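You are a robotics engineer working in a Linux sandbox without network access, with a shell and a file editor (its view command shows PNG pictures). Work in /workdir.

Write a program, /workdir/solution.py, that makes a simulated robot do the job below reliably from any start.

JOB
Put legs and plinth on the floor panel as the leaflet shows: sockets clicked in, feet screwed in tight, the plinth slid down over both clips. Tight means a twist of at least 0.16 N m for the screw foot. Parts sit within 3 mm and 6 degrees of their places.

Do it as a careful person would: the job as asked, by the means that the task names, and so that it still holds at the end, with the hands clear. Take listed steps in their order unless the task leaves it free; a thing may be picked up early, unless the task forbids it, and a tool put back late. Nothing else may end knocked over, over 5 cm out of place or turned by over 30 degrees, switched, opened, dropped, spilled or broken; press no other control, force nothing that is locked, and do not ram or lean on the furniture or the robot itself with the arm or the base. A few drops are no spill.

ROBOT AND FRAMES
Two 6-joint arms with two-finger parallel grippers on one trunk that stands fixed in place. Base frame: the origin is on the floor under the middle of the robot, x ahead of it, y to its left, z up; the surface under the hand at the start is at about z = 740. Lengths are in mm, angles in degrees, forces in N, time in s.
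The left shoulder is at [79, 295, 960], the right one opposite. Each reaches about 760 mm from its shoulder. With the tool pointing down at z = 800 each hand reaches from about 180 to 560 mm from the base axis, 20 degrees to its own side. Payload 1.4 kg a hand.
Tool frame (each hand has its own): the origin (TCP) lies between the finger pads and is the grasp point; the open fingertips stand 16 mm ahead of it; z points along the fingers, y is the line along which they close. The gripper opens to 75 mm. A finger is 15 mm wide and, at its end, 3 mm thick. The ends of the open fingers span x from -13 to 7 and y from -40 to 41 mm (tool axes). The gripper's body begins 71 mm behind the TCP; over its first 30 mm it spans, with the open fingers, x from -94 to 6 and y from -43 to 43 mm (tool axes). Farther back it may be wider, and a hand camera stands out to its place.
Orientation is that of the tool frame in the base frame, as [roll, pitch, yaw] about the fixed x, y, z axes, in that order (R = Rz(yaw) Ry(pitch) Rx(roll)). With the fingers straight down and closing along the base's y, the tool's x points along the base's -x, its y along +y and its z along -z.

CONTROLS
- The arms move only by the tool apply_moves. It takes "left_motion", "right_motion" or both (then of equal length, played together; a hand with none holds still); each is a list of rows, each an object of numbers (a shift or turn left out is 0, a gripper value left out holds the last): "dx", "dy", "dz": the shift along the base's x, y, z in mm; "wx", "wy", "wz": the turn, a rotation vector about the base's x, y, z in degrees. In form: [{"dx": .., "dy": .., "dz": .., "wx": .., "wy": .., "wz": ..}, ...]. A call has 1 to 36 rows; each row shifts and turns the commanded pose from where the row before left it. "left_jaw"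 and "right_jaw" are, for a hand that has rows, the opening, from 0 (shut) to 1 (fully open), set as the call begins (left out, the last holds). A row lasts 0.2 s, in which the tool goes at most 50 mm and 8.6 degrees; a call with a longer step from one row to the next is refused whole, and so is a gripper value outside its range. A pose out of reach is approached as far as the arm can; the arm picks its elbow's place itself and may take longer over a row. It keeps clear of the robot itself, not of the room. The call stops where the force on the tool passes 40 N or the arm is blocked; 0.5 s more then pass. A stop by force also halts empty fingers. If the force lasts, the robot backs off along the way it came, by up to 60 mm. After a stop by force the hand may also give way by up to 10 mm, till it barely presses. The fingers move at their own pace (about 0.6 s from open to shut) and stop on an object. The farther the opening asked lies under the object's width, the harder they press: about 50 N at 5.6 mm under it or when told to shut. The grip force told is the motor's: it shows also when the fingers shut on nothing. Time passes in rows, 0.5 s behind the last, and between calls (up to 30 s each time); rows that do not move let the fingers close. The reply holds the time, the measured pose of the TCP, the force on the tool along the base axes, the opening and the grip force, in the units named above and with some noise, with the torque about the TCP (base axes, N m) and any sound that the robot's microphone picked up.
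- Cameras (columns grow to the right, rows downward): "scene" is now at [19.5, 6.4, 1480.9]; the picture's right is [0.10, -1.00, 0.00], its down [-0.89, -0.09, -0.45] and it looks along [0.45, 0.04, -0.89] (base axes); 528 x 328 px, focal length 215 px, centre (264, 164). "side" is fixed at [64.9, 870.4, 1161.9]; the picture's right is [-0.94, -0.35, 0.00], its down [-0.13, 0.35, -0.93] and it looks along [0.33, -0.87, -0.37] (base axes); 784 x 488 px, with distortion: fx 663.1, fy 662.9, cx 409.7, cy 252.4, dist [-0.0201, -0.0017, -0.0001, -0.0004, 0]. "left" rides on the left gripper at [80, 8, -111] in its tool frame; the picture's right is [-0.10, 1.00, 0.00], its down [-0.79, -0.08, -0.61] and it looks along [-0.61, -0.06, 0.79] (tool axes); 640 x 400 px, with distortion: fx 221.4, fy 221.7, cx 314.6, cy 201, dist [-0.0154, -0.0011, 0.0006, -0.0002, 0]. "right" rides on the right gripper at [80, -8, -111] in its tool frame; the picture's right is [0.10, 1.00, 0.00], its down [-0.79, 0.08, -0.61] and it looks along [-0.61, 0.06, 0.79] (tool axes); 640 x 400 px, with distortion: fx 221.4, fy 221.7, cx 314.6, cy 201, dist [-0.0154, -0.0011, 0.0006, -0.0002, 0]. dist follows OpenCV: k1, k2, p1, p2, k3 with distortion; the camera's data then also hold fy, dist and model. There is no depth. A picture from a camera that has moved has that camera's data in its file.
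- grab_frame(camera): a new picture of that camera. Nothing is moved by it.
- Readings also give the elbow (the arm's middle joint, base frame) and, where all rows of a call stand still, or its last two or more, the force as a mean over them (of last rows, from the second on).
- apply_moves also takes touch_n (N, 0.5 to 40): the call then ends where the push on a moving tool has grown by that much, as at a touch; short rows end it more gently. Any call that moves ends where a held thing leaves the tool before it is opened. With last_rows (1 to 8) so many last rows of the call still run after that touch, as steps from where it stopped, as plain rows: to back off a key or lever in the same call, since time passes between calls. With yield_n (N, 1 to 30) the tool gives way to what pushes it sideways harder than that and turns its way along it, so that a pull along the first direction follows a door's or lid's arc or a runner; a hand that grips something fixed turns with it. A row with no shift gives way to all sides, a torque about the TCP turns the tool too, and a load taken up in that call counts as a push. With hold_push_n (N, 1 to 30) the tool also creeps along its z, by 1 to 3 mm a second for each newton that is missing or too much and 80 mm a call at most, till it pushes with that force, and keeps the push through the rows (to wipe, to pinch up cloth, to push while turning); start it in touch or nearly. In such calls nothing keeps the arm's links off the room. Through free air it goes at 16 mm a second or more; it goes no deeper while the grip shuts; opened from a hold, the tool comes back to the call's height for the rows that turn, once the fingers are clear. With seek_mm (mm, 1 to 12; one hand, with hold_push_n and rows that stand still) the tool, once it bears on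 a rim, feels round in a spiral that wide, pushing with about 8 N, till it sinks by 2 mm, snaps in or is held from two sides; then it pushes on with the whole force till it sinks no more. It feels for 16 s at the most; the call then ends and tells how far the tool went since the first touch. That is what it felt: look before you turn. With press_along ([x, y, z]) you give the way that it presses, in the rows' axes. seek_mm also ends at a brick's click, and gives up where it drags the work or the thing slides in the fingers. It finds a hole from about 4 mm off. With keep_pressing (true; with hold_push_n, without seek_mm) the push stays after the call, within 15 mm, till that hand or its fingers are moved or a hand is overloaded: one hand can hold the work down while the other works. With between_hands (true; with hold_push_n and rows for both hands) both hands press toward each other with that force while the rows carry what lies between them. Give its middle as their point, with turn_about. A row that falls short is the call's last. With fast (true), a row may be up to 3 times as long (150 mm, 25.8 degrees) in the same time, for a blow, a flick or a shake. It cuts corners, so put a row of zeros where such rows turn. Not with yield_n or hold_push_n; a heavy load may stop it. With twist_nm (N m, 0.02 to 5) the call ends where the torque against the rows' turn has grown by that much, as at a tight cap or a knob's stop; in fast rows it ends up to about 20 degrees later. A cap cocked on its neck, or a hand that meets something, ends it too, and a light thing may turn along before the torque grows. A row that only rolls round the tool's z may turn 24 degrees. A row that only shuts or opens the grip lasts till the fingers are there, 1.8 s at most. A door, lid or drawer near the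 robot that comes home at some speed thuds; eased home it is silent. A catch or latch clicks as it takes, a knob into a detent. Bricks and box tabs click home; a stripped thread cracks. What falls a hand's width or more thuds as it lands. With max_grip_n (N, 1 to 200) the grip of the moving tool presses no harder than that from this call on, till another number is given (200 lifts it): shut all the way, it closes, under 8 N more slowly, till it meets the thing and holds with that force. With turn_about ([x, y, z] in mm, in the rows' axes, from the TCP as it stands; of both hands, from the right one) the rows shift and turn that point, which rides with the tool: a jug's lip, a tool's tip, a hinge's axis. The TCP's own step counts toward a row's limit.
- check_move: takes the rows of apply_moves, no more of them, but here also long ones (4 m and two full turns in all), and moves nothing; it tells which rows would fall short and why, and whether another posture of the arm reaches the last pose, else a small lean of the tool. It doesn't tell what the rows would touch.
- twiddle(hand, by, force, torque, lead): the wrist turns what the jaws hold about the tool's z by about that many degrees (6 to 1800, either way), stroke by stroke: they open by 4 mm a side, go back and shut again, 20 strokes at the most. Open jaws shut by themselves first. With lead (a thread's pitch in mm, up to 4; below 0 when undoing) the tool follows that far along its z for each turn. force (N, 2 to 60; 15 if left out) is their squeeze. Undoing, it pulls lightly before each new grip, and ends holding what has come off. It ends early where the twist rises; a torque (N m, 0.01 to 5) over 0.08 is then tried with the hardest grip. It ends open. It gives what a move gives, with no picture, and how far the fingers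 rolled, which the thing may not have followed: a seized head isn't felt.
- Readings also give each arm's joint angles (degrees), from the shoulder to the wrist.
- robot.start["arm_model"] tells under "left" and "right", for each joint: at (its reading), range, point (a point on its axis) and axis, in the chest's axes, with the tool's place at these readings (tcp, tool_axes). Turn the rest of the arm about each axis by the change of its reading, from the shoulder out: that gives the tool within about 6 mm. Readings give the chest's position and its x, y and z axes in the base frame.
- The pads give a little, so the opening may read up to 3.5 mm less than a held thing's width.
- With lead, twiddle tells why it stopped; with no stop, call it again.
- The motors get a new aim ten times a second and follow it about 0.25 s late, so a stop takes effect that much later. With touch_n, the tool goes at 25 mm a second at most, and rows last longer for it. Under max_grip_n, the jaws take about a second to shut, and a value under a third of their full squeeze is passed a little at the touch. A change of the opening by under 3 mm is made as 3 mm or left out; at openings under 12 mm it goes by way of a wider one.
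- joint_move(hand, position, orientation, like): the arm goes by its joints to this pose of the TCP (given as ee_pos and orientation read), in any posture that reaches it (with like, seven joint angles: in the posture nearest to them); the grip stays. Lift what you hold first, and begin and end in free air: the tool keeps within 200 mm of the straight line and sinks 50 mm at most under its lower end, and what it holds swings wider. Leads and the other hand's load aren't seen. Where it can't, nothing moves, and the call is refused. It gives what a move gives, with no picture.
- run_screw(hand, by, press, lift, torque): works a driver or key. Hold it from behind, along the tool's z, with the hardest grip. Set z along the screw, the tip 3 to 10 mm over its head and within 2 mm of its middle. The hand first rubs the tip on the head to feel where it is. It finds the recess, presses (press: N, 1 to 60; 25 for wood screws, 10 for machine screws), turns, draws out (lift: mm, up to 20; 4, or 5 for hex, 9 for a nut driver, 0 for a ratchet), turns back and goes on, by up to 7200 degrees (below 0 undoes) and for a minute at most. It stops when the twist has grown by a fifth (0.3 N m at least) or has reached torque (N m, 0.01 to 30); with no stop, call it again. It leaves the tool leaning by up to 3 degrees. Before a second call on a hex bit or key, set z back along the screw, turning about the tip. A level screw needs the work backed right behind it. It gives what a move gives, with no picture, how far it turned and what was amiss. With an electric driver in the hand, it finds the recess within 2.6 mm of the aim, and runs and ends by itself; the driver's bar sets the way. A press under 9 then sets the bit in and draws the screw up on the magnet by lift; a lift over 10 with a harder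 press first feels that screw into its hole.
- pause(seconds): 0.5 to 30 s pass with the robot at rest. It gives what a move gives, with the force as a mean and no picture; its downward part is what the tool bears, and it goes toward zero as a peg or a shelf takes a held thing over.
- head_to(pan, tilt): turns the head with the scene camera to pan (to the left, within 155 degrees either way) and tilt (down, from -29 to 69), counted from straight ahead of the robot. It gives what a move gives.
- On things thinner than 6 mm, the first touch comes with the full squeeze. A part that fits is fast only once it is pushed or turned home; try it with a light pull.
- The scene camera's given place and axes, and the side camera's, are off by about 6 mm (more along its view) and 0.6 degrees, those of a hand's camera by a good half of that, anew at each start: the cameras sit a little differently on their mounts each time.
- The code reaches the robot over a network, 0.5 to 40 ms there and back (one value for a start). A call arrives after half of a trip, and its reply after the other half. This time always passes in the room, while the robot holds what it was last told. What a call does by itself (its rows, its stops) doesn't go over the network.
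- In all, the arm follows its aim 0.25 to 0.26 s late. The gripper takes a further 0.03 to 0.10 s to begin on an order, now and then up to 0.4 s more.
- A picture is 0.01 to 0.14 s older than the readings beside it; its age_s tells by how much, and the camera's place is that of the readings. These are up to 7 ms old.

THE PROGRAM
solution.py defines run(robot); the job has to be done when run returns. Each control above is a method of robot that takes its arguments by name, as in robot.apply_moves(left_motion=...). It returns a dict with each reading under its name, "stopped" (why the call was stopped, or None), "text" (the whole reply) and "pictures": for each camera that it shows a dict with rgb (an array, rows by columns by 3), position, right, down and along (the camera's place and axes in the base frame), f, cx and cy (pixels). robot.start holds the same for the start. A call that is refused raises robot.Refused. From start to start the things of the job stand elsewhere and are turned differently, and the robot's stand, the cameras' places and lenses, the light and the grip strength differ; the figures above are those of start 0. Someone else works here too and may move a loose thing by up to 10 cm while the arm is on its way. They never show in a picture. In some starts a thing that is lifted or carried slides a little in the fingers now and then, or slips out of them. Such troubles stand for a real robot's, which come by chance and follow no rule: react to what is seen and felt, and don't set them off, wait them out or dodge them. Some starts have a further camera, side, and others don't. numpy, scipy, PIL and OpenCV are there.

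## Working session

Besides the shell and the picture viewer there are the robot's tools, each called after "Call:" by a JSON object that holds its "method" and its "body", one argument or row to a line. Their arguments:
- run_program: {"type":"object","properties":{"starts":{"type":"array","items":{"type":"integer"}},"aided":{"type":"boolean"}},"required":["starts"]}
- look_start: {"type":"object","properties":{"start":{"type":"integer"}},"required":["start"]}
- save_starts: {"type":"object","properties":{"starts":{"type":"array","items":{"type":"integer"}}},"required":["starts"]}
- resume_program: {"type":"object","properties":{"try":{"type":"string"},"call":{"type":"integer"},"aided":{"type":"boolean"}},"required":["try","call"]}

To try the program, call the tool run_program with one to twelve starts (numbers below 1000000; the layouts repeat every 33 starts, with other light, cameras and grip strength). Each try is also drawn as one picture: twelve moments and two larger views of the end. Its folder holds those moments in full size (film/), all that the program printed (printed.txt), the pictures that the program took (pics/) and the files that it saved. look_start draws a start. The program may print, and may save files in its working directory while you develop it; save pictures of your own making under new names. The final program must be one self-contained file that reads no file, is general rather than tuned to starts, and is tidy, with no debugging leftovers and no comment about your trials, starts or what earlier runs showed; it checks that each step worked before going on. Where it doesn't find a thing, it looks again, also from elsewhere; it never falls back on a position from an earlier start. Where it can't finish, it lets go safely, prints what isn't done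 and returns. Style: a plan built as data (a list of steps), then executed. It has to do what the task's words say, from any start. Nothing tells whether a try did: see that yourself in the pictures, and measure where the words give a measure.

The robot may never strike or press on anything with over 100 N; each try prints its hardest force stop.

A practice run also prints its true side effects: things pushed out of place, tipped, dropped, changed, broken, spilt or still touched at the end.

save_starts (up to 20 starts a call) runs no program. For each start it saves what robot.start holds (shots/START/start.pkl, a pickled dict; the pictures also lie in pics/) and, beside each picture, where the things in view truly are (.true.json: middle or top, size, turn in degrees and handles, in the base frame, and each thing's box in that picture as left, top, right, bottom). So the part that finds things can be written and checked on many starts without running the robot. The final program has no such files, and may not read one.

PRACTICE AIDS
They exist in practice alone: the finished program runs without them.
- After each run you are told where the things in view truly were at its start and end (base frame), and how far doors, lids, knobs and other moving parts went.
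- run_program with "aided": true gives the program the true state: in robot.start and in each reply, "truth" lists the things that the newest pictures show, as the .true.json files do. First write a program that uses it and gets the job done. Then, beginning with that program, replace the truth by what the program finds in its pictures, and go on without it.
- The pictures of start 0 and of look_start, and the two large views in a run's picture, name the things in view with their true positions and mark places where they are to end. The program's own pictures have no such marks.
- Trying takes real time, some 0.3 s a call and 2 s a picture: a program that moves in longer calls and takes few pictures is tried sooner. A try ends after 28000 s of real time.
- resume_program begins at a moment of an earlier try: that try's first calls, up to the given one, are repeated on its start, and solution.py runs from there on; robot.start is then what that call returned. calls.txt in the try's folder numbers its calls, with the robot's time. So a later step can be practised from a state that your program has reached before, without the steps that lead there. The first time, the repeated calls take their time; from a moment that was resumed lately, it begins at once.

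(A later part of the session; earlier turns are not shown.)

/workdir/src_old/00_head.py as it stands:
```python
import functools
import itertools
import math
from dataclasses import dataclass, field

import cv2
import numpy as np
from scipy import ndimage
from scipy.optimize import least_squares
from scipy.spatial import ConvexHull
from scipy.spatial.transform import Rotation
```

```bash
cd /workdir && for s in 17 9 10 6; do echo "--- $s"; awk '/^== put in clip 2/{p=1} /^== put in the plinth/{p=0} p' runs/039_start$s/log.txt | grep -v "^confirm.*\(foot\|plinth\)\|^      [fp]\|^sits\|^ sight\|^ stir\|free_hands\|put_in\|^== find" | sed -E 's/( P?[0-9]\.[0-9][0-9]\/[0-9]+\[[^]]*\])+//' | cut -c1-170 | head -42; done
```

```text
--- 17
== put in clip 2 #450 t=875.7 real=1296
 plan_move #450 None
 plan_move #450 Move(43.1 right w42 at goal [ 37. -38.  84.] <[391.1  51.9 758. ] y-150 t0> rest)
 plan_scoop #450 Scoop(28.3 right swing -38 edge [16. 13.  0.] [  0.  -0. 130.])
 choose_part #450 clip<[ 713.5 -188.3  741.8] y142 t5> Scoop(28.3 right swing -38 edge [16. 13.  0.] [  0.  -0. 130.])
 confirm #453 True clip<[ 718.4 -186.   738.6] y145 t1> TRUE d[ 3. -3. -1.] y-36 t0
 scoop_up( clip<[ 718.4 -186.   738.6] y145 t1> Scoop(28.3 right swing -38 edge [16. 13.  0.] [  0.  -0. 130.]) ) #453
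 lift_off #465 TRUE d[ 3. -4.  1.] y-48 t39
 plan_move #465 Move(22.2 right w6 at goal [ 2. 10. 11.] <[313.2  49.  758. ] y-120 t0> rest)
 set_down( <[313.2  49.  758. ] y-120 t0> ) #465
   !! #466 stopped in row 9 (right hand): the held thing left the tool; the commanded pose is now the measured one None
SETBACK the right arm was stopped: stopped in row 9 (right hand): the held thing left the tool; the commanded pose is now the measured one
confirm #512 False clip<[645.  -75.7 845.9] y166 t29> TRUE d[-141.   77.  104.] y100 t0
survey #517 panel <[405.5  46.1 758. ] y-90 t0> missing []
      clip<[ 770.4 -164.   744.1] y-80 t4> (96s)
== put in clip 2 #517 t=1021.3 real=1431
 plan_move #517 None
 plan_move #517 None
 plan_scoop #517 Scoop(33.0 right swing -50 edge [  4. -21.   0.] [  -0.   -0. -170.])
 choose_part #517 clip<[ 770.4 -164.   744.1] y-80 t4> Scoop(33.0 right swing -50 edge [  4. -21.   0.] [  -0.   -0. -170.])
 confirm #519 True clip<[ 773.1 -164.2  739.9] y-79 t1> TRUE d[ 0. -3. -0.] y100 t0
 scoop_up( clip<[ 773.1 -164.2  739.9] y-79 t1> Scoop(33.0 right swing -50 edge [  4. -21.   0.] [  -0.   -0. -170.]) ) #519
SETBACK the clip has slipped from the fingers
confirm #573 False clip<[ 785.7 -159.2  808.5] y-75 t52> TRUE d[ 5. 11. 72.] y120 t180
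survey #578 panel <[404.9  46.1 758. ] y-90 t0> missing []
      clip<[ 786.8 -173.6  741.2] y119 t3> (96s)
== put in clip 2 #578 t=1156.5 real=1552
 plan_move #578 None
 plan_move #578 None
 plan_scoop #578 None
SETBACK no way was found to bring a clip to its place
confirm #617 True clip<[ 787.5 -173.9  741.7] y118 t6> TRUE d[ 0. -6.  2.] y120 t180
confirm #617 True clip<[ 786.6 -173.6  742. ] y119 t6> TRUE d[-1. -6.  3.] y120 t180
confirm #617 True clip<[483.8 149.6 785.5] y-89 t0> TRUE d[ 1. -5.  2.] y92 t1
survey #617 panel <[406.   46.1 758. ] y-90 t0> missing []
      clip<[ 786.6 -173.6  742. ] y119 t6>
      clip<[483.8 149.6 785.5] y-89 t0> (94s)
== put in clip 1 #617 t=1240.4 real=1646
 plan_move #617 Move(10.3 left w42 at goal [  28.   13. -127.] <[485.6 151.4 784. ] y-90 t0> last)
 choose_part #617 clip<[483.8 149.6 785.5] y-89 t0> Move(10.3 left w42 at goal [  28.   13. -127.] <[485.6 151.4 784. ] y-90 t0> last)
 confirm #619 True clip<[482.3 150.  785.5] y-88 t0> TRUE d[-1. -5.  2.] y92 t1
 take #625 o40.2 e[ 0.3 -0.6  0.2 -0.  -0.2  0.3] tool [  28.   13. -125.] (7s)
--- 9
== put in clip 2 #438 t=871.6 real=1312
 plan_move #438 None
 plan_move #438 None
 plan_scoop #438 Scoop(33.1 right swing -50 edge [20.  7.  0.] [ -0.  -0. -70.])
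 choose_part #438 clip<[ 758.4 -164.8  740.9] y-175 t7> Scoop(33.1 right swing -50 edge [20.  7.  0.] [ -0.  -0. -70.])
 confirm #441 True clip<[ 763.2 -162.4  737.9] y-174 t1> TRUE d[ 4. -0. -2.] y6 t0
 plan_move #441 None
 plan_scoop #441 Scoop(33.0 right swing -44 edge [20.  7.  0.] [ -0.  -0. -70.])
 confirm #443 True clip<[ 763.7 -161.3  737.6] y-174 t1> TRUE d[ 5.  1. -2.] y6 t0
 scoop_up( clip<[ 763.7 -161.3  737.6] y-174 t1> Scoop(33.0 right swing -44 edge [20.  7.  0.] [ -0.  -0. -70.]) ) #443
SETBACK something is in the fingers' way
confirm #485 True clip<[ 763.2 -164.2  738.7] y-173 t3> TRUE d[ 4. -2. -1.] y6 t0
survey #485 panel <[404.4  49.1 758. ] y-95 t0> missing []
      clip<[ 763.2 -164.2  738.7] y-173 t3>
== put in clip 2 #485 t=973.0 real=1406
 plan_move #485 None
 plan_move #485 None
 plan_scoop #485 None
SETBACK no way was found to bring a clip to its place
confirm #523 True clip<[ 762.5 -166.   739.2] y-173 t5> TRUE d[ 4. -4. -1.] y6 t0
survey #523 panel <[404.   49.2 758. ] y-95 t0> missing []
      clip<[ 762.5 -166.   739.2] y-173 t5>
== put in clip 2 #523 t=1060.3 real=1481
 plan_move #523 None
 plan_move #523 None
 plan_scoop #523 None
SETBACK no way was found to bring a clip to its place
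confirm #561 True clip<[ 761.7 -164.3  739.4] y-173 t5> TRUE d[ 3. -2. -1.] y6 t0
survey #561 panel <[404.3  49.5 758. ] y-95 t0> missing []
      clip<[ 761.7 -164.3  739.4] y-173 t5>
== put in clip 2 #561 t=1144.4 real=1561
 plan_move #561 None
 plan_move #561 None
 plan_scoop #561 None
SETBACK no way was found to bring a clip to its place
confirm #599 True clip<[ 759.1 -163.7  740.6] y-173 t6> TRUE d[ 1. -2.  0.] y6 t0
survey #599 panel <[404.5  49.7 758. ] y-95 t0> missing []
      clip<[ 759.1 -163.7  740.6] y-173 t6>
== put in clip 2 #599 t=1234.3 real=1643
 plan_move #599 None
 plan_move #599 None
 plan_scoop #599 None
--- 10
== put in clip 2 #462 t=894.1 real=1287
 plan_move #462 None
 plan_move #462 None
 plan_scoop #462 Scoop(29.9 right swing -41 edge [-18.  10.   0.] [  -0.   -0. -120.])
 choose_part #462 clip<[ 727.6 -173.8  739. ] y36 t4> Scoop(29.9 right swing -41 edge [-18.  10.   0.] [  -0.   -0. -120.])
 confirm #464 True clip<[ 728.4 -175.9  738.7] y35 t0> TRUE d[ 1.  3. -1.] y-145 t0
 scoop_up( clip<[ 728.4 -175.9  738.7] y35 t0> Scoop(29.9 right swing -41 edge [-18.  10.   0.] [  -0.   -0. -120.]) ) #464
SETBACK the clip has slipped from the fingers
confirm #518 False clip<[ 738.3 -178.   793.4] y42 t41> TRUE d[  5. -64.  49.] y-146 t0
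survey #518 panel <[419.8  50.6 758. ] y-174 t0> missing []
      clip<[ 728.8 -109.   738.7] y35 t5> (77s)
== put in clip 2 #518 t=999.7 real=1383
 plan_move #518 None
 plan_move #518 None
 plan_scoop #518 Scoop(31.5 right swing -44 edge [-18.  10.   0.] [  -0.   -0. -120.])
 choose_part #518 clip<[ 728.8 -109.   738.7] y35 t5> Scoop(31.5 right swing -44 edge [-18.  10.   0.] [  -0.   -0. -120.])
 confirm #521 True clip<[ 730.1 -110.4  738.9] y35 t1> TRUE d[ 1.  4. -1.] y-146 t0
 scoop_up( clip<[ 730.1 -110.4  738.9] y35 t1> Scoop(31.5 right swing -44 edge [-18.  10.   0.] [  -0.   -0. -120.]) ) #521
 lift_off #533 TRUE d[-0.  4.  1.] y-130 t49
 plan_move #533 Move(16.7 right w6 at goal [  1. -11.  35.] <[337.5  58.9 758. ] y156 t0> rest)
 set_down( <[337.5  58.9 758. ] y156 t0> ) #533
  confirm #544 True clip<[337.7  58.2 757.6] y157 t1> TRUE d[-1.  5. -0.] y-24 t0
 plan_move #544 Move(8.8 left w42 at goal [-8. 19. 46.] <[323.8 -40.  784. ] y-174 t0> last)
 confirm #547 True clip<[337.6  57.2 757.5] y157 t2> TRUE d[-2.  4. -1.] y-24 t0
 take #553 o40.0 e[ 0.3 -0.9  0.9  0.4 -0.2 -0.4] tool [-1. 18. 17.] (6s)
 lift_off #555 TRUE d[-1.  4.  0.] y-25 t1
 plan_move #555 Move(4.3 left w42 at goal [-8. 18. 46.] <[323.8 -40.  784. ] y-174 t0> last)
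 work_down #570 True e[ 1.9 -3.3  0.6 -0.2 -0.9 -0.1] F[-0.2 -0.9  3.4] (25s)
 sits #577 True clip 2 TRUE d[-3.  4.  0.] y5 t0
--- 6
== put in clip 2 #454 t=875.7 real=1334
 plan_move #454 Move(19.3 right w42 at goal [-12. -43. -29.] <[488.2 -98.1 784. ] y-90 t0> last)
 plan_move #454 Move(19.3 right w42 at goal [-12. -43. -29.] <[488.2 -98.1 784. ] y-90 t0> last)
 choose_part #454 clip<[ 713.7 -233.9  741.2] y-47 t5> Move(19.3 right w42 at goal [-12. -43. -29.] <[488.2 -98.1 784. ] y-90 t0> last)
 confirm #457 True clip<[ 718.7 -233.1  739.7] y-46 t0> TRUE d[ 2.  3. -0.] y134 t0
 take #461 o40.9 e[ 0.4  0.7  1.1  0.  -0.2  0.1] tool [  6. -44.  14.]
 lift_off #463 TRUE d[3. 2. 1.] y135 t0
 plan_move #463 Move(7.4 right w42 at goal [-12. -43. -29.] <[488.2 -98.1 784. ] y-90 t0> last)
 work_down #480 True e[-15.2  -5.3  -2.5  -1.4   2.8   0.6] F[-5.4 -0.3 15.8] (107s)
 sits #489 True clip 2 TRUE d[2. 1. 1.] y87 t0
```

```bash
cd /workdir && sed 's/  */ /g' runs/039_start9/trace.txt | awk '$1>=442 && $1<=448' | cut -c1-170; grep -n "scoop_up\|SETBACK" runs/039_start9/log.txt | tail -4 | cut -c1-200; sed 's/  */ /g' runs/039_start9/trace.txt | tail -16 | cut -c1-170; echo; sed 's/  */ /g' runs/039_start17/trace.txt | awk '$1>=453 && $1<=467 || $1>=519 && $1<=531' | cut -c1-170
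```

```text
442 887.4 r 7 {'right_jaw': 0.35} [714.4, -187.3, 830.1] F [-1.1, -0.6, 1.0] T [0.01, 0.01, -0.03] o 25.9 
444 889.8 r 6 [733.1, -176.0, 809.2] F [-1.1, -0.7, 0.8] T [0.03, 0.02, 0.03] o 25.9 
445 892.0 r 8 [733.8, -175.9, 778.9] F [-0.8, 0.6, -0.1] T [-0.02, 0.03, 0.01] o 25.9 
446 894.1 r 8 [712.4, -183.9, 823.9] F [1.3, -0.9, -1.1] T [0.01, 0.0, 0.0] o 25.9 
447 900.4 r 26 {'right_jaw': 1.0} [271.8, -428.0, 961.0] F [0.1, 0.2, -0.1] T [0.03, -0.04, 0.0] o 74.8 
448 905.1 l 21 {'left_jaw': 1.0} [332.6, 301.2, 977.2] F [-0.8, 0.2, 0.2] T [-0.03, 0.01, 0.02] o 74.8 
363:SETBACK no way was found to bring a clip to its place
388:SETBACK no way was found to bring a clip to its place
415: scoop_up( clip<[ 762.8 -163.1  738.3] y-174 t1> Scoop(36.3 right swing -50 edge [20. -7.  0.] [ 0. -0. 70.]) ) #678
416:SETBACK the clip has slipped from the fingers
668 1401.6 l 10 {'left_jaw': 1.0} [247.7, 224.3, 930.9] F [0.3, -0.1, -0.3] T [0.02, -0.02, 0.0] o 74.8 
670 1405.2 l 15 {'left_jaw': 1.0} [265.8, 498.3, 934.0] F [-0.7, -1.0, 0.0] T [-0.01, 0.01, 0.01] o 74.8 
672 1408.0 l 11 {'left_jaw': 1.0} [351.7, 422.2, 922.2] F [-0.1, 0.2, 0.3] T [-0.02, 0.01, 0.02] o 74.8 
674 1411.0 l 12 {'left_jaw': 1.0} [467.4, 429.9, 929.5] F [-0.5, -0.2, 0.4] T [0.05, 0.03, -0.02] o 74.8 
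676 1429.0 l 12 {'left_jaw': 1.0} [265.7, 435.5, 961.1] F [0.3, 0.2, -0.3] T [0.01, -0.02, -0.01] o 74.8 
677 1434.4 r 23 {'right_jaw': 0.35} [708.3, -152.4, 838.4] F [-0.7, 0.7, 0.7] T [0.02, 0.03, -0.01] o 25.9 
679 1436.9 r 6 [729.5, -153.3, 811.0] F [-0.7, 0.8, -0.1] T [0.05, 0.02, -0.03] o 25.9 
680 1439.0 r 8 [728.5, -154.1, 775.8] F [-0.7, -1.0, 0.5] T [0.02, 0.01, 0.0] o 25.9 
681 1439.8 r 1 [727.4, -155.4, 772.1] F [-0.5, 0.0, -0.1] T [0.0, 0.05, 0.01] o 25.9 
682 1440.5 r 1 [726.3, -155.9, 769.4] F [-1.5, -0.8, 0.6] T [0.01, 0.02, 0.02] o 25.9 
683 1442.6 r 8 [727.8, -155.9, 759.2] F [-1.2, -1.0, 0.9] T [0.01, -0.01, 0.03] o 25.9 
684 1444.8 r 8 {'right_jaw': 0.35} [741.5, -158.4, 759.3] F [-0.5, -0.2, 0.0] T [0.02, -0.01, 0.01] o 25.9 
685 1446.3 r 5 {'right_jaw': 0.27} [739.7, -158.9, 757.3] F [-0.5, 0.1, 0.4] T [0.02, 0.04, -0.01] o 19.7 
686 1447.9 r 5 {'right_jaw': 0.19} [738.2, -158.8, 754.9] F [0.0, 0.1, 0.9] T [0.0, 0.01, 0.01] o 13.8 
687 1448.8 r 1 {'max_grip_n': 200, 'right_jaw': 0.0} [738.5, -159.7, 757.5] F [-5.1, -0.7, 0.9] T [0.02, -0.05, -0.01] o 0.0 
688 1451.0 r 8 [740.6, -157.8, 790.3] F [0.6, 0.0, 0.0] T [0.03, -0.03, -0.02] o 0.0 

454 891.9 r 6 [690.1, -190.7, 809.3] F [0.6, 0.4, 1.2] T [0.04, 0.02, 0.0] o 26.1 
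455 894.0 r 8 [690.4, -191.5, 778.3] F [0.1, 0.1, 0.1] T [0.02, -0.03, 0.01] o 26.1 
456 894.8 r 1 [688.1, -189.9, 771.0] F [3.3, -0.3, 0.3] T [0.02, 0.05, 0.02] o 26.1 
457 895.5 r 1 [687.4, -188.2, 770.5] F [0.4, -0.9, 0.4] T [-0.02, 0.01, 0.0] o 26.1 
458 896.2 r 1 [687.1, -188.9, 770.3] F [-0.4, 0.1, 0.3] T [0.03, -0.02, -0.01] o 26.1 
459 898.3 r 8 [689.2, -189.0, 761.6] F [-1.3, -1.1, 0.3] T [0.0, 0.0, 0.0] o 26.1 
460 900.4 r 8 {'right_jaw': 0.35} [704.3, -186.9, 761.8] F [-2.3, -0.5, 1.5] T [-0.04, -0.02, -0.04] o 26.1 
461 902.4 r 6 {'right_jaw': 0.27} [703.0, -187.8, 759.7] F [0.9, 0.4, 0.6] T [-0.01, 0.03, 0.03] o 19.8 
462 904.1 r 6 {'right_jaw': 0.19} [699.1, -187.5, 757.8] F [0.4, -0.3, -0.2] T [0.03, -0.03, 0.0] o 13.8 
463 905.0 r 1 {'max_grip_n': 200, 'right_jaw': 0.0} [704.6, -186.5, 766.1] F [1.7, -0.1, 1.2] T [-0.02, 0.0, -0.03] o 3.6 
464 907.1 r 8 [705.8, -188.0, 797.7] F [0.8, 0.1, -0.5] T [-0.02, -0.01, -0.01] o 3.6 
466 912.6 r 25 [618.7, -83.6, 864.7] F [-2.0, 0.1, -0.4] T [0.01, -0.01, 0.06] o 0.0 stopped in row 9 (right hand): the held thing left the tool; the commanded pose is no
467 913.3 r 1 [618.3, -84.6, 862.5] F [1.8, -0.5, 0.5] T [-0.02, 0.01, 0.03] o 0.0 
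520 1034.2 r 6 [742.3, -178.3, 811.0] F [3.2, 1.4, -0.1] T [-0.02, 0.06, 0.01] o 25.8 
521 1036.4 r 8 [740.8, -176.6, 776.0] F [-1.6, -0.3, 2.1] T [0.02, 0.0, -0.01] o 25.8 
522 1037.1 r 1 [740.8, -175.8, 772.4] F [1.4, 0.2, 0.0] T [0.03, 0.06, -0.03] o 25.8 
523 1039.4 r 9 [741.1, -174.6, 758.8] F [-0.9, -0.8, 0.5] T [-0.01, 0.03, 0.01] o 25.8 
524 1041.5 r 8 {'right_jaw': 0.35} [754.6, -170.4, 758.8] F [-1.6, -0.5, 0.4] T [-0.01, 0.01, 0.02] o 25.8 
525 1043.2 r 5 {'right_jaw': 0.27} [753.5, -170.2, 756.5] F [-0.1, -0.2, 1.2] T [-0.02, 0.01, 0.0] o 19.8 
526 1044.8 r 5 {'right_jaw': 0.19} [751.9, -171.2, 754.1] F [1.7, 0.6, 1.4] T [0.01, 0.01, -0.02] o 13.5 
527 1045.7 r 1 {'max_grip_n': 200, 'right_jaw': 0.0} [754.5, -170.1, 761.7] F [0.8, -0.4, 1.0] T [-0.02, -0.03, 0.0] o 0.0 
528 1047.8 r 8 [756.2, -170.2, 794.1] F [2.6, 0.2, -0.9] T [-0.01, 0.0, 0.01] o 0.0 
529 1048.5 r 1 [758.1, -170.2, 797.2] F [4.4, 1.6, -0.5] T [-0.04, 0.0, -0.01] o 0.0 
530 1049.2 r 1 [758.7, -169.7, 798.7] F [-1.4, -0.5, 0.6] T [0.0, 0.02, 0.01] o 0.0 
531 1050.0 r 1 [760.2, -167.9, 800.5] F [-6.8, -1.5, 0.3] T [0.0, -0.01, 0.01] o 0.0 
```

```bash
cd /workdir && wc -l src/*.py && cat src/00_head.py src/20_parts.py
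```

```text
    13 src/00_head.py
   150 src/10_geometry.py
   120 src/20_parts.py
   143 src/25_kinematics.py
   158 src/30_vision.py
   133 src/40_arm.py
   130 src/45_room.py
   129 src/50_calibration.py
   242 src/55_finding.py
   180 src/60_grasps.py
   297 src/65_bench.py
   180 src/70_holding.py
    89 src/72_scooping.py
    42 src/73_fetching.py
   179 src/75_fitting.py
   118 src/78_screwing.py
   110 src/80_plan.py
  2413 total
import contextlib
import functools
import itertools
import math
from collections.abc import Callable
from dataclasses import dataclass

import cv2
import numpy as np
from scipy import ndimage
from scipy.optimize import least_squares
from scipy.spatial import ConvexHull
from scipy.spatial.transform import Rotation
# ---------------------------------------------------------------- the parts
# Each part's frame has its z axis up as the part is to end, and its origin on the face that seats.

TABLE_Z, TRAY_Z, PANEL_Z = 740.0, 749.5, 758.0
LEG_PLACES = ((-105, 80), (105, 80), (-105, -100), (105, -100))  # the first two: plinth side (+y)
PEG_OFFSETS = (-25, 25)
PEG_LENGTH, PLATE, BOSS_TOP = 10, 4, 25.3
HEX_LENGTH, TUBE_LENGTH = 18.5, 90
CLIP_HEIGHT, TAB_END = 14, 37
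FOOT_HEIGHT, DISC = 42, 12
BOARD = 16

HOLES = np.array([(x, y + offset, 0) for x, y in LEG_PLACES for offset in PEG_OFFSETS], float)
PANEL = Shape([box((-149, 149), (-150, 150), (-18, 0))], [(ring(5, 0, 16) + hole, UP) for hole in HOLES], 5)
SOCKET = Shape(
    [box((-26.5, 26.5), (-34.5, 34.5), (0.1, PLATE - 0.1)), prism(20.8, PLATE - 0.1, BOSS_TOP),
     *(prism(4.5, -PEG_LENGTH, 0, 24) + (0, y, 0) for y in PEG_OFFSETS)],
    [(ring(16.7, BOSS_TOP, 6, 30), UP)])
TUBE = Shape([prism(15, 0, HEX_LENGTH, 6, 30), prism(16.5, HEX_LENGTH, TUBE_LENGTH)], [(ring(12.3, TUBE_LENGTH), UP)])
CLIP_RING = Shape([prism(21, 0, CLIP_HEIGHT)])
CLIP_TAB = Shape([box((-3.5, 3.5), (21, TAB_END - 3), (3, 11)),
                  box((-10, 10), (TAB_END - 3, TAB_END), (0, CLIP_HEIGHT))])
CLIP = Shape([*CLIP_RING.solids, *CLIP_TAB.solids], [(ring(16.8, CLIP_HEIGHT), UP), (ring(16.8, 0), -UP)])
FOOT = Shape([prism(27, FOOT_HEIGHT - DISC, FOOT_HEIGHT), np.r_[ring(9, 0), prism(11.7, 2.7, FOOT_HEIGHT - DISC)]])
PLINTH = Shape(
    [box((-149, 149), (0, BOARD), (0, 100)),
     *(box((x + side * 4.7, x + side * 14.7), (-9, 0), (21, 51)) for x in (-105, 105) for side in (-1, 1))], spacing=5)


@dataclass(eq=False)
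class Kind:
    """A sort of part."""

    name: str
    shape: Shape
    count: int
    colour: str
    period: float  # it is the same again after this turn about its z axis
    rests: tuple  # (share, least, greatest) tilt of its z axis as it may lie about
    stands: tuple  # turns from upright in which it can be set down
    seat: float  # height of its origin over the panel when it has been put in
    entry: float  # height over the seat at which it first meets what takes it
    weight: float = 0.3

    @property
    def middle(self):
        return (self.shape.corners.min(0) + self.shape.corners.max(0)) / 2

    @property
    def round(self):
        return self.period <= 60

    def in_line(self, step):
        """Whether a part that is this step away from its seat can be inside of what takes it."""
        play, tilt = (4.5, 5.5) if self in (SOCKETS, PLINTHS) else (12, 8)
        return np.hypot(*step[:2]) < play and np.hypot(*step[3:5]) < tilt


UPRIGHT = (0, 0, 0)
SOCKETS = Kind("socket", SOCKET, 4, "dark", 180, ((4, 0, 4), (5, 8, 48), (1, 60, 110), (1, 176, 180)),
               ((0, 24, 0), (0, -24, 0)), 0, PEG_LENGTH)
TUBES = Kind("tube", TUBE, 4, "grey", 60, ((2, 0, 3), (4, 88, 92), (2, 10, 170), (1, 177, 180)),
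             (UPRIGHT, (90, 0, 0), (0, 90, 0)), 6, 20)
CLIPS = Kind("clip", CLIP, 2, "orange", 360, ((1, 0, 3), (2, 3, 28)), (UPRIGHT,), 26, 70)
FEET = Kind("foot", FOOT, 4, "dark", 20, ((2, 0, 3), (2, 55, 70), (1, 177, 180)),
            (UPRIGHT, (62, 0, 0), (0, 62, 0)), 80, 16)
PLINTHS = Kind("plinth", PLINTH, 1, "blue", 360, ((3, 0, 2), (3, 88, 92), (1, 5, 85)), (UPRIGHT,), 0, 27, weight=3.0)
KINDS = (SOCKETS, TUBES, CLIPS, FEET, PLINTHS)
THREAD_LENGTH, THREAD_TURN = 12, 1440


@dataclass(eq=False)
class Part:
    kind: Kind
    place: np.ndarray


@dataclass(eq=False)
class Slot:
    """A part's place on the panel. fast: the part in it has been clicked or screwed home; turned: by how far."""

    name: str
    kind: Kind
    spot: tuple
    part: Part = None
    fast: bool = False
    turned: float = 0
    doubts: int = 0

    @property
    def done(self):
        return self.part is not None and (self.fast or self.kind is not FEET)

    def poses(self, panel):
        """The ways that a part can sit in it."""
        sunk = THREAD_LENGTH * self.turned / THREAD_TURN
        return [panel @ pose((*self.spot, self.kind.seat - sunk), (0, 0, yaw)) for yaw in range(0, 360, self.kind.period)]

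    def nearest(self, panel, place):
        return min(self.poses(panel), key=lambda seat: abs(step_to(seat, place)[5]))

    def has_entered(self, panel, place):
        """Whether a part at that place has found its way in, though it may not be home."""
        step = step_to(self.nearest(panel, place), place)
        return step[2] < self.kind.entry - 2.5 and self.kind.in_line(step)

    def holds(self, seat, place, leeway=1.0):
        """Whether a part at that place is home."""
        limits = np.array([3, 3, 3, 4, 4, 180 if self.kind.round else 3 if self.kind is CLIPS else 4])
        step = step_to(seat, place)
        step[2] = max(step[2], step[2] / 2)
        return bool((np.abs(step) < leeway * limits).all())


@functools.cache
def panel_with(slots):
    """The panel and the parts in these slots as one shape."""
    things = [(PANEL, pose()), *((slot.kind.shape, slot.poses(pose())[0]) for slot in slots)]
    return Shape([carry(place, solid) for shape, place in things for solid in shape.solids],
                 [(carry(place, loop), normal) for shape, place in things for loop, normal in shape.rims], 4)
```

```bash
cd /workdir && cat src/65_bench.py src/70_holding.py
```

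```text
# ---------------------------------------------------------------- knowing what is where

LOOKOUTS = ((470, 230, 930, 0, 25), (360, 230, 920, 0, 0), (260, 240, 930, 0, -12),
            (270, 450, 930, 10, -12), (370, 450, 920, 0, 0), (470, 430, 930, 0, 25))  # x, y, z, yaw, pitch
PARKING = (270, 430, 960, 20, 5)
RESTING_SPOTS = ((0, -10), (0, -85), (0, 55), (-85, -10), (85, -10))  # on the panel, between the legs
UNSEEN_THINGS = Shape([box((150, 900), (-700, 700), (700, 858))], spacing=900)
BUMP = Shape([box((-7, 7), (-7, 7), (-30, 0))], spacing=50)


def posture(arm, x, y, z, yaw, pitch):
    return arm.build.joints(shifted(pointing(yaw * arm.side, pitch), (x, y * arm.side, z)))


def leg_slots(kind, count=4):
    return [Slot(f"{kind.name} {k + 1}", kind, spot) for k, spot in enumerate(LEG_PLACES[:count])]


def centre_of(part):
    return carry(part.place, part.kind.middle)


def gap_from(kind, place, obstacles):
    return gaps(carry(place, kind.shape.points[::3])[None], obstacles)[0]


class Bench:
    """The two arms, and what is known of the panel and the parts."""

    def __init__(self, robot):
        self.robot = robot
        self.arms = [Arm(robot, "left", 1), Arm(robot, "right", -1)]
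        self.panel = self.leaflet = self.hold = None
        self.loose, self.bumps, self.setbacks = [], [], 0
        self.calibrated = self.surveyed = self.inspected = False
        self.plinth_slot = Slot("the plinth", PLINTHS, (0, LEG_PLACES[0][1] + TAB_END + 1.5))
        self.slots = [*leg_slots(SOCKETS), *leg_slots(TUBES), *leg_slots(CLIPS, 2), self.plinth_slot, *leg_slots(FEET)]

    def other(self, arm):
        return self.arms[arm is self.arms[0]]

    @property
    def parts(self):
        return self.loose + [slot.part for slot in self.slots if slot.part]

    def things(self, but=None):
        """Shapes and poses of the parts."""
        return [(part.kind.shape, part.place) for part in self.parts if part is not but]

    def obstacles(self, but=None, wary=False):
        """wary: things may stand where they aren't known to."""
        obstacles = [(BASE_PLATE, pose()), *self.bumps, *self.things(but)]
        if self.panel is not None:
            obstacles += [(PANEL, self.panel), (LEAFLET, self.leaflet)]
        return obstacles + [(UNSEEN_THINGS, pose())] * wary

    def missing(self):
        counts = {kind: kind.count - sum(part.kind is kind for part in self.parts) for kind in KINDS}
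        return {kind: count for kind, count in counts.items() if count}

    def entered_by(self, part):
        return [slot for slot in self.slots if slot.kind is part.kind and slot.has_entered(self.panel, part.place)]

    def in_the_way(self, slot):
        room = [(slot.kind.shape, slot.poses(self.panel)[0])]
        others = [part for part in self.loose if slot not in self.entered_by(part)]
        return [part for part in others if gap_from(part.kind, part.place, room) < 14]

    def unseat(self, slot):
        self.loose.append(slot.part)
        slot.part, slot.fast = None, False

    # -- moving empty hands

    def go(self, arm, joints, opening=FULL_OPENING, wary=False):
        travel(arm, joints, self.obstacles(wary=wary) + body_of(self.other(arm)), opening)

    def park(self, arm, wary=False):
        goal = posture(arm, *PARKING)
        if np.abs(arm.aim - goal).max() > 2:
            self.go(arm, goal, wary=wary)

    def watch(self, arm, marks, facing, screens=()):
        """Post a hand where its camera sees marks past the screens."""
        postures = viewpoints(arm, marks, self.obstacles() + body_of(self.other(arm)), 1, facing, screens=screens)
        if not postures:
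            raise Setback(f"there is no room for the {arm.name} hand's camera")
        self.go(arm, postures[0])

    def pictures(self, arm, postures):
        self.park(self.other(arm), wary=True)
        for joints in postures:
            with contextlib.suppress(Stopped):
                self.go(arm, joints, wary=True)
            yield arm.look()

    def pictures_of(self, arm, marks, count, pool):
        return self.pictures(arm, viewpoints(arm, marks, self.obstacles(wary=True), count, pool=pool, seed=self.setbacks))

    def lookout_pictures(self, arm):
        """Pictures of the table on the arm's side; after each setback, from somewhat other places."""
        spread = np.array([25, 45, 0, 20, 4]) * bool(self.setbacks)
        lookouts = LOOKOUTS + np.random.default_rng(self.setbacks).uniform(-spread, spread, (len(LOOKOUTS), 5))
        postures = [posture(arm, *lookout) for lookout in lookouts]
        return list(self.pictures(arm, [joints for joints in postures if joint_room(joints) > 1]))

    # -- the panel

    def calibrate(self):
        """Find the panel, and by it the errors of both arms. Gives the pictures that were taken."""
        for arm in self.arms:
            self.park(arm, wary=True)
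        for pan, tilt in ((0, 62), (12, 55), (-12, 68)):
            self.robot.head_to(pan=pan - 3 * self.setbacks, tilt=tilt - 2 * self.setbacks)
            view = View(self.robot.grab_frame(camera="scene")["pictures"]["scene"])
            panel = find_panel(view)
            leaflet = None if panel is None else find_leaflet(view, panel)
            if leaflet is not None:
                break
        if panel is None:
            raise Setback("the floor panel wasn't found")
        self.panel = panel
        self.leaflet = pose((panel[0, 3] + 280, panel[1, 3], TABLE_Z)) if leaflet is None else leaflet
        calibration, views = Calibration(self.arms, panel), []
        for arm in self.arms:
            sighted = 0
            for count in (8, 13):
                if sighted < 6:
                    for view in self.pictures_of(arm, carry(calibration.panel, PANEL_MARKS), count, 0.25):
                        sighted += bool(calibration.add(view))
                        views.append(view)
            if sighted < 6:
                raise Setback(f"the {arm.name} hand's camera didn't make out the floor panel")
            views += self.lookout_pictures(arm)
        self.panel = calibration.panel
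        for view in views:
            view.arm.place_camera(view)
        for arm in self.arms:
            arm.white = panel_white([view for view in views if view.arm is arm], self.panel)
        self.calibrated = True
        return views

    def move_panel(self, seen):
        panel = pose((*seen[:2, 3], PANEL_Z), (0, 0, heading(seen[:, 0])))
        for slot in self.slots:
            if slot.part:
                slot.part.place = panel @ inverse(self.panel) @ slot.part.place
        self.panel = panel

    def measure_panel(self, view, but=None):
        """The panel's pose as one picture has it: what is left of the arm's errors shifts it as it does all else there."""
        marks = tuple(slot for slot in self.slots if slot.kind in (SOCKETS, TUBES) and slot.part not in (None, but))
        others = [(part.kind.shape, part.place) for part in self.parts if all(slot.part is not part for slot in marks)]
        seen = see_panel(panel_with(marks), self.panel, [view], others)
        if seen is None:
            raise Setback("the floor panel isn't where it was")
        self.move_panel(seen)
        return seen

    # -- the parts

    def best_fit(self, part, guesses, views, slack, alikes):
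        """The best fit about the guesses; with alikes, also about what looks like the first."""
        kind, others = part.kind, self.things(part)

        def fitted(starts, tries):
            return [locate(kind.shape, start, views, doubt(slack, start), others, tries) for start in starts]

        fits = fitted(guesses[:1], 30)
        fits += fitted(guesses[1:] + (look_alikes(kind, fits[0].place, views, others) if alikes else []), 8)
        return likeliest(kind, fits, views, others, 0.2 if kind is PLINTHS else 0.03)

    def confirm(self, part, views, least=0.43, spread=1.0):
        """Refine a loose part's pose by pictures. Tells whether it is there."""
        kind, guesses, entered = part.kind, [part.place], self.entered_by(part)
        slack = (4, 4, 2.5, 1, 1, 2) if kind is PLINTHS else (4, 4, 2.5, 3, 3, 20 if kind is TUBES else 6)
        if entered:
            height = part.place[2, 3] - PANEL_Z - kind.seat
            heights = np.arange(-THREAD_LENGTH * (kind is FEET), max(height, 1), 6)
            guesses += [raised(part.place, other - height) for other in heights]
        fit = self.best_fit(part, guesses, views, spread * np.array(slack), kind is CLIPS or not entered)
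        colour = np.clip(contour_score(kind, fit.place[None], views, 2.5)[0], 0, 0.5)
        there = fit.support + 0.3 * colour > least and fit.seen > 15
        if there:
            part.place = fit.place
        return there

    def sits(self, slot, views, panel, leeway, unseen=False):
        """Whether the pictures show the slot's part in its place. unseen: the answer if it is hidden in them."""
        kind, seat = slot.kind, slot.nearest(panel, slot.part.place)
        slack = (2, 2, 2, 0.7, 0.7, 0.7) if kind is PLINTHS else (2.5, 2.5, 3.5, 2, 2, 4)
        fit = self.best_fit(slot.part, [seat], views, slack, kind is CLIPS)
        return unseen if fit.seen < 20 else fit.support > 0.33 / leeway and slot.holds(seat, fit.place, leeway)

    def check(self, slot, arm):
        """See that a part which has been let go sits as it should."""
        part = slot.part
        if slot.kind is CLIPS:
            tubes = [(TUBE, other.place) for other in self.parts if other.kind is TUBES]
            self.watch(arm, carry(part.place, CLIP_TAB.corners), UP, tubes)
        view = arm.look()
        leeway = 1 + 0.5 * (slot.kind is FEET) + slot.fast + 0.25 * slot.doubts
        if not self.sits(slot, [view], self.measure_panel(view, part), leeway, unseen=slot.fast):
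            slot.doubts += 1
            self.unseat(slot)
            raise (Flaw if self.confirm(part, [view]) else Setback)(f"{slot.name} doesn't sit as it should")
        part.place = slot.nearest(self.panel, part.place)

    def look_over_panel(self):
        """Find the panel again. Gives the pictures."""
        views = [view for arm in self.arms for view in self.pictures_of(arm, carry(self.panel, PANEL_MARKS), 3, 0.25)]
        seen = see_panel(PANEL, self.panel, views, self.things())
        if seen is None:
            seen = seek_panel(tuple(slot for slot in self.slots if slot.part), self.panel, views)
        if seen is None:
            raise Setback("the floor panel wasn't found again")
        self.move_panel(seen)
        return views

    def all_still_in(self, views):
        """Whether the uppermost parts on the panel sit as they should. Any that doesn't counts as loose again."""
        count = len(self.loose)
        for index, slot in reversed(list(enumerate(self.slots))):
            upper = [later for later in self.slots[index + 1:] if later.part and later.spot == slot.spot]
            hung = slot.kind is CLIPS and self.plinth_slot.part
            if slot.done and not upper and not self.sits(slot, views, self.panel, 6 if hung else 2, unseen=True):
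                for undone in (slot, self.plinth_slot) if hung else (slot,):
                    self.unseat(undone)
        return len(self.loose) == count

    def find_loose(self, views):
        """Find all parts that aren't in yet; what the pictures leave in doubt is looked at from nearer."""
        self.loose = [part for part in self.loose
                      if self.confirm(part, best_views(part.kind, views, centre_of(part), self.things(part)), 0.56)]
        visited = []
        for least, closer in ((0.97, True), (0.85, True), (0.7, False)):
            found = find_parts(self.missing(), views, self.panel, self.leaflet, self.things())
            self.loose += [part for merit, part in found if merit > least]
            for kind, count in self.missing().items() if closer else ():
                spots = [centre_of(part) for merit, part in found if part.kind is kind and merit <= least]
                spots += colour_peaks(kind.colour, views, self.leaflet)
                fresh = (spot for spot in spots if all(np.linalg.norm(spot - other) > 60 for other in visited)
                         and gaps(spot[None, None], [(LEAFLET, self.leaflet), *self.things()])[0] > 8)
                for spot in itertools.islice(fresh, count):
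                    visited.append(spot)
                    marks = spot + ring(120 if kind is PLINTHS else 40, 0, 8)
                    views = views + list(self.pictures_of(self.arms[int(spot[1] < 0)], marks, 2, 0.04))

    def survey(self):
        if self.calibrated:
            near = self.look_over_panel()
            views = near + [view for arm in self.arms[::-1] for view in self.lookout_pictures(arm)]
        else:
            views = near = self.calibrate()
        self.find_loose(views)
        if not self.all_still_in(near):
            self.find_loose(views)
        self.surveyed = True

    def inspect(self):
        self.surveyed = self.inspected = self.all_still_in(self.look_over_panel())

    # -- planning moves

    def resting_sites(self, part):
        """Where a part can be set down: on the panel, out of the way of all that is to go on it."""
        kind = part.kind
        others = self.things(part) + [(slot.kind.shape, slot.poses(self.panel)[0]) for slot in self.slots if not slot.part]
        turns = [turn(stand) for stand in kind.stands]
        spots = list(carry(self.panel, np.c_[RESTING_SPOTS, np.zeros(len(RESTING_SPOTS))]))
        if kind is TUBES and abs(tilt_of(part.place) - 90) < 20:
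            axis = part.place[:3, 2]
            turns = [*turns[:1], turn(unit(np.cross(UP, axis)) * (90 - tilt_of(part.place))) @ part.place[:3, :3]]
        if kind is PLINTHS:
            others = self.things(part)
            if abs(tilt_of(part.place) - 90) < 8 and lowest(kind, part.place) < TABLE_Z + 5:
                spots.append(np.r_[centre_of(part)[:2], TABLE_Z])
        sites = []
        for spot, axes, yaw in itertools.product(spots, turns, range(0, 360, 30)):
            axes = turn(UP * (yaw + heading(self.panel[:, 0]))) @ axes
            place = pose(spot - axes @ kind.middle, axes)
            place = raised(place, spot[2] - lowest(kind, place))
            overhang = np.abs(carry(inverse(self.panel) @ place, kind.shape.corners)[:, :2]).max() - 150
            if gap_from(kind, place, others) > 20 and (overhang < 15 or spot[2] == TABLE_Z):
                sites.append(Site(place))
        return sites

    def plan_move(self, part, ends, regrasp=True):
        """The first hop on a part's best way to one of the ends; with regrasp, also by way of rests."""
        grasps, hold = grasps_on(part.kind), self.hold
        chance = np.random.default_rng(self.setbacks).uniform(0, min(self.setbacks, 2), len(grasps.costs))
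        grasps = Grasps(grasps.tools, grasps.widths, grasps.costs + chance)
        if hold:
            held = inverse(hold.inside) @ pose((0, 0, -2.5))  # fingers that reach too far down may touch
            grasps = Grasps(np.r_[grasps.tools, [held]], np.r_[grasps.widths, hold.width], np.r_[grasps.costs, 0])
        sites = [Site(part.place), *ends, *(self.resting_sites(part) if regrasp else ())]
        return best_move(self.arms, grasps, sites, len(ends), self.obstacles(part), hold and hold.arm) if ends else None
# ---------------------------------------------------------------- holding a part

NO_FORCE = np.zeros(3)


class Hold:
    """A part in a hand. inside is its pose in the tool's frame; caught, it is in its place and can't be carried off."""

    def __init__(self, bench, part, move):
        self.bench, self.arm, self.part, self.width = bench, move.arm, part, move.width
        self.source, inside = part.place, inverse(self.arm.tool) @ part.place
        self.inside = shifted(inside, (0, -(inside @ move.grasp)[1, 3], 0))
        self.trim, self.caught = np.zeros(6), False

    @property
    def place(self):
        return self.arm.tool @ self.inside

    @property
    def firm(self):
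        return -5.5 < self.arm.opening - self.width < 4

    def height_over(self, seat):
        return self.place[2, 3] - seat[2, 3]

    def joints_at(self, places):
        return self.arm.build.joints(places @ inverse(self.inside))

    def aim_for(self, place, force=NO_FORCE):
        """The aim that brings the part to a place, bears its weight and has it push with a force."""
        kind, joints = self.part.kind, self.joints_at(place)
        return joints + self.trim + self.arm.build.strain(joints, carry(place, kind.middle), force + UP * kind.weight)

    def play(self, path, **options):
        self.arm.play(path, **options)
        if not self.firm:
            raise Setback(f"the {self.part.kind.name} has slipped from the fingers")

    def carry_to(self, place):
        self.trim = np.zeros(6)
        load = carry(self.inside, self.part.kind.shape.points[::5])
        self.play(route(self.arm, self.aim_for(place), self.bench.obstacles(self.part), self.width, load))

    def glide(self, place, force=NO_FORCE, mm=8):
        """Move the part straight to a place."""
        count = rows_needed(self.place, place, mm, 4)
        path = self.joints_at(np.r_[[self.place], between(self.place, place, count)])
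        leads = np.linspace(self.arm.aim - path[0], self.aim_for(place, force) - path[-1], count + 1)
        self.play(eased(self.arm.aim, (path + leads)[1:]))

    def settle(self, place):
        self.arm.settle(place @ inverse(self.inside), tries=2)
        self.trim = self.trim + self.arm.aim - self.aim_for(place)

    def stir(self, place, force, swings):
        """Push the part toward a place while it swings to and fro by each of the steps in turn."""
        steps = np.concatenate([np.outer(np.sin(np.arange(1, 9) * np.pi / 4), swing) for swing in swings])
        shares = np.minimum(np.arange(1, len(steps) + 1) / 3, 1)
        middles = self.arm.aim + np.outer(shares, self.aim_for(place, force) - self.arm.aim)
        self.play(middles + self.joints_at(nudged(place, steps)) - self.joints_at(place))

    def look(self, spread=1.0, watcher=None):
        """Find how the part lies in the fingers, by the hand's own camera or the other's. Gives the picture."""
        kind, view = self.part.kind, (watcher or self.arm).look()
        if watcher:
            self.play([self.arm.aim])
            view.covers.append((hand_shape(round(self.width)), self.arm.tool))
        tool, place = self.arm.tool, self.place
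        lever = place[:3, 3] - carry(tool, (0, 0, 8))
        slack = np.array((3, 3, 3, 1, 2, 1) if kind is PLINTHS else (3, 1.5, 3, 2, 7, 6))
        others = self.bench.things(self.part)

        def fitted(guess, width, tries):
            return locate(kind.shape, guess, [view], doubt(width * slack, tool, lever), others, tries)

        fit = fitted(place, spread, int(15 + 20 * spread))
        rivals = [fitted(raised(fit.place, -slide), 0.7, 3) for slide in (6, 12, 18, 24)]
        if spread >= 1:
            rivals += [fitted(guess, 0.7, 3) for guess in turned_alikes(kind, fit.place, [view], others)]
        if fit.support < 0.45:
            rivals += [fitted(place, 3, 75), *(fitted(raised(place, -slide), 1, 15) for slide in (10, 20))]
        fit = likeliest(kind, [fit, *(rival for rival in rivals if rival.support > 0.42)], [view], others, 0.05)
        if fit.support < 0.3:
            raise Setback(f"the {kind.name} can't be made out in the fingers")
        self.inside = inverse(tool) @ fit.place
        return view

    def sight(self, slot, seat, spread=1.0, watcher=None):
        """Measure the part and the panel in one picture. Gives the seat as it is seen there."""
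        view = self.look(spread, watcher)
        self.part.place = self.place
        return slot.nearest(self.bench.measure_panel(view), seat)

    def let_go(self, lift=PICK_LIFT):
        arm = self.arm
        arm.relax()
        self.part.place = self.place
        arm.set_fingers(opening_for(self.width))
        self.bench.hold = None
        if self.part.kind is PLINTHS:  # it topples at a touch
            arm.line(arm.aimed @ pose((0, 0, -15)), 5)
        withdraw(arm, lift)


def withdraw(arm, lift=PICK_LIFT):
    """Take open fingers up and away from what is between them."""
    tool = arm.aimed
    path = arm.build.joints(np.r_[between(tool, raised(tool, lift), math.ceil(lift / 12)), [hover_of(tool, lift)]])
    reachable = list(itertools.takewhile(lambda joints: joint_room(joints) > 0, path))
    arm.play(eased(arm.aim, reachable or [arm.aim]))


def come_over(bench, part, move, replan):
    """Bring a hand over a part and look at it, till the grasp that suits what is seen is at hand."""
    for _ in range(4):
        arm, tool = move.arm, part.place @ move.grasp
        bench.park(bench.other(arm))
        bench.go(arm, arm.build.joints(hover_of(tool, PICK_LIFT)), opening_for(move.width))
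        if not bench.confirm(part, [arm.look()]):
            raise Setback(f"the {part.kind.name} isn't where it was")
        seen = part.place @ move.grasp
        cost = crowding(arm, seen[None], np.array([move.width]), PICK_LIFT, bench.obstacles(part))[0]
        if np.abs(step_to(tool, seen)).max() < 6 and np.isfinite(cost):
            return move
        move = replan()
        if move is None:
            break
    raise Setback(f"no sure grasp on the {part.kind.name} was found")


def come_down(bench, arm, tool):
    """Lower open fingers to a tool pose from over it."""
    arm.line(raised(tool, PICK_LIFT))
    arm.line(raised(tool, 2), 10)
    if arm.distance_to(tool) < 9:
        arm.settle(tool)
    miss = arm.tool[:3, 3] - tool[:3, 3]
    if np.hypot(*miss[:2]) > 4 or miss[2] > 4:
        tips = carry(arm.tool, np.concatenate(both_fingers(np.array([[1, 1.5, 16]]), arm.opening)))
        bench.bumps += [(BUMP, pose(tip)) for tip in tips if tip[2] < TRAY_CLUTTER_Z + 5]
        withdraw(arm)
        raise Setback("something is in the fingers' way")


def take(bench, part, move):
    """Come down on a part from over it, and grip it."""
    arm = move.arm
    come_down(bench, arm, part.place @ move.grasp)
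    tool = arm.tool
    arm.set_fingers(0, max_grip_n=200)
    hold = Hold(bench, part, move)
    if not hold.firm or arm.distance_to(tool) > 7:
        arm.set_fingers(opening_for(move.width))
        withdraw(arm)
        raise Setback(f"the {part.kind.name} wasn't gripped as meant")
    bench.hold = hold
    return hold


def lift_off(hold, spread=1.0):
    heights = [PICK_LIFT, PICK_LIFT + TABLE_Z - lowest(hold.part.kind, hold.place),
               *(slot.kind.entry + 15 for slot in hold.bench.entered_by(hold.part))]
    hold.glide(raised(hold.place, max(heights)), mm=10)
    hold.look(spread)
    hold.part.place = hold.place


def set_down(hold, place):
    """Stand the part at a place, let go, and see how it has come to rest."""
    hold.carry_to(raised(place, PICK_LIFT))
    with contextlib.suppress(Setback):
        hold.look(0.5)
    hold.glide(raised(place, 8))
    hold.settle(raised(place, 8))
    hold.glide(raised(place, -1), -UP * 2, mm=4)
    if hold.height_over(place) > 4:
        hold.glide(raised(place, -1), -UP * 6, mm=4)
    hold.let_go()
    if not hold.bench.confirm(hold.part, [hold.arm.look()], spread=2):
        raise Setback(f"the {hold.part.kind.name} didn't stay where it was set down")
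```

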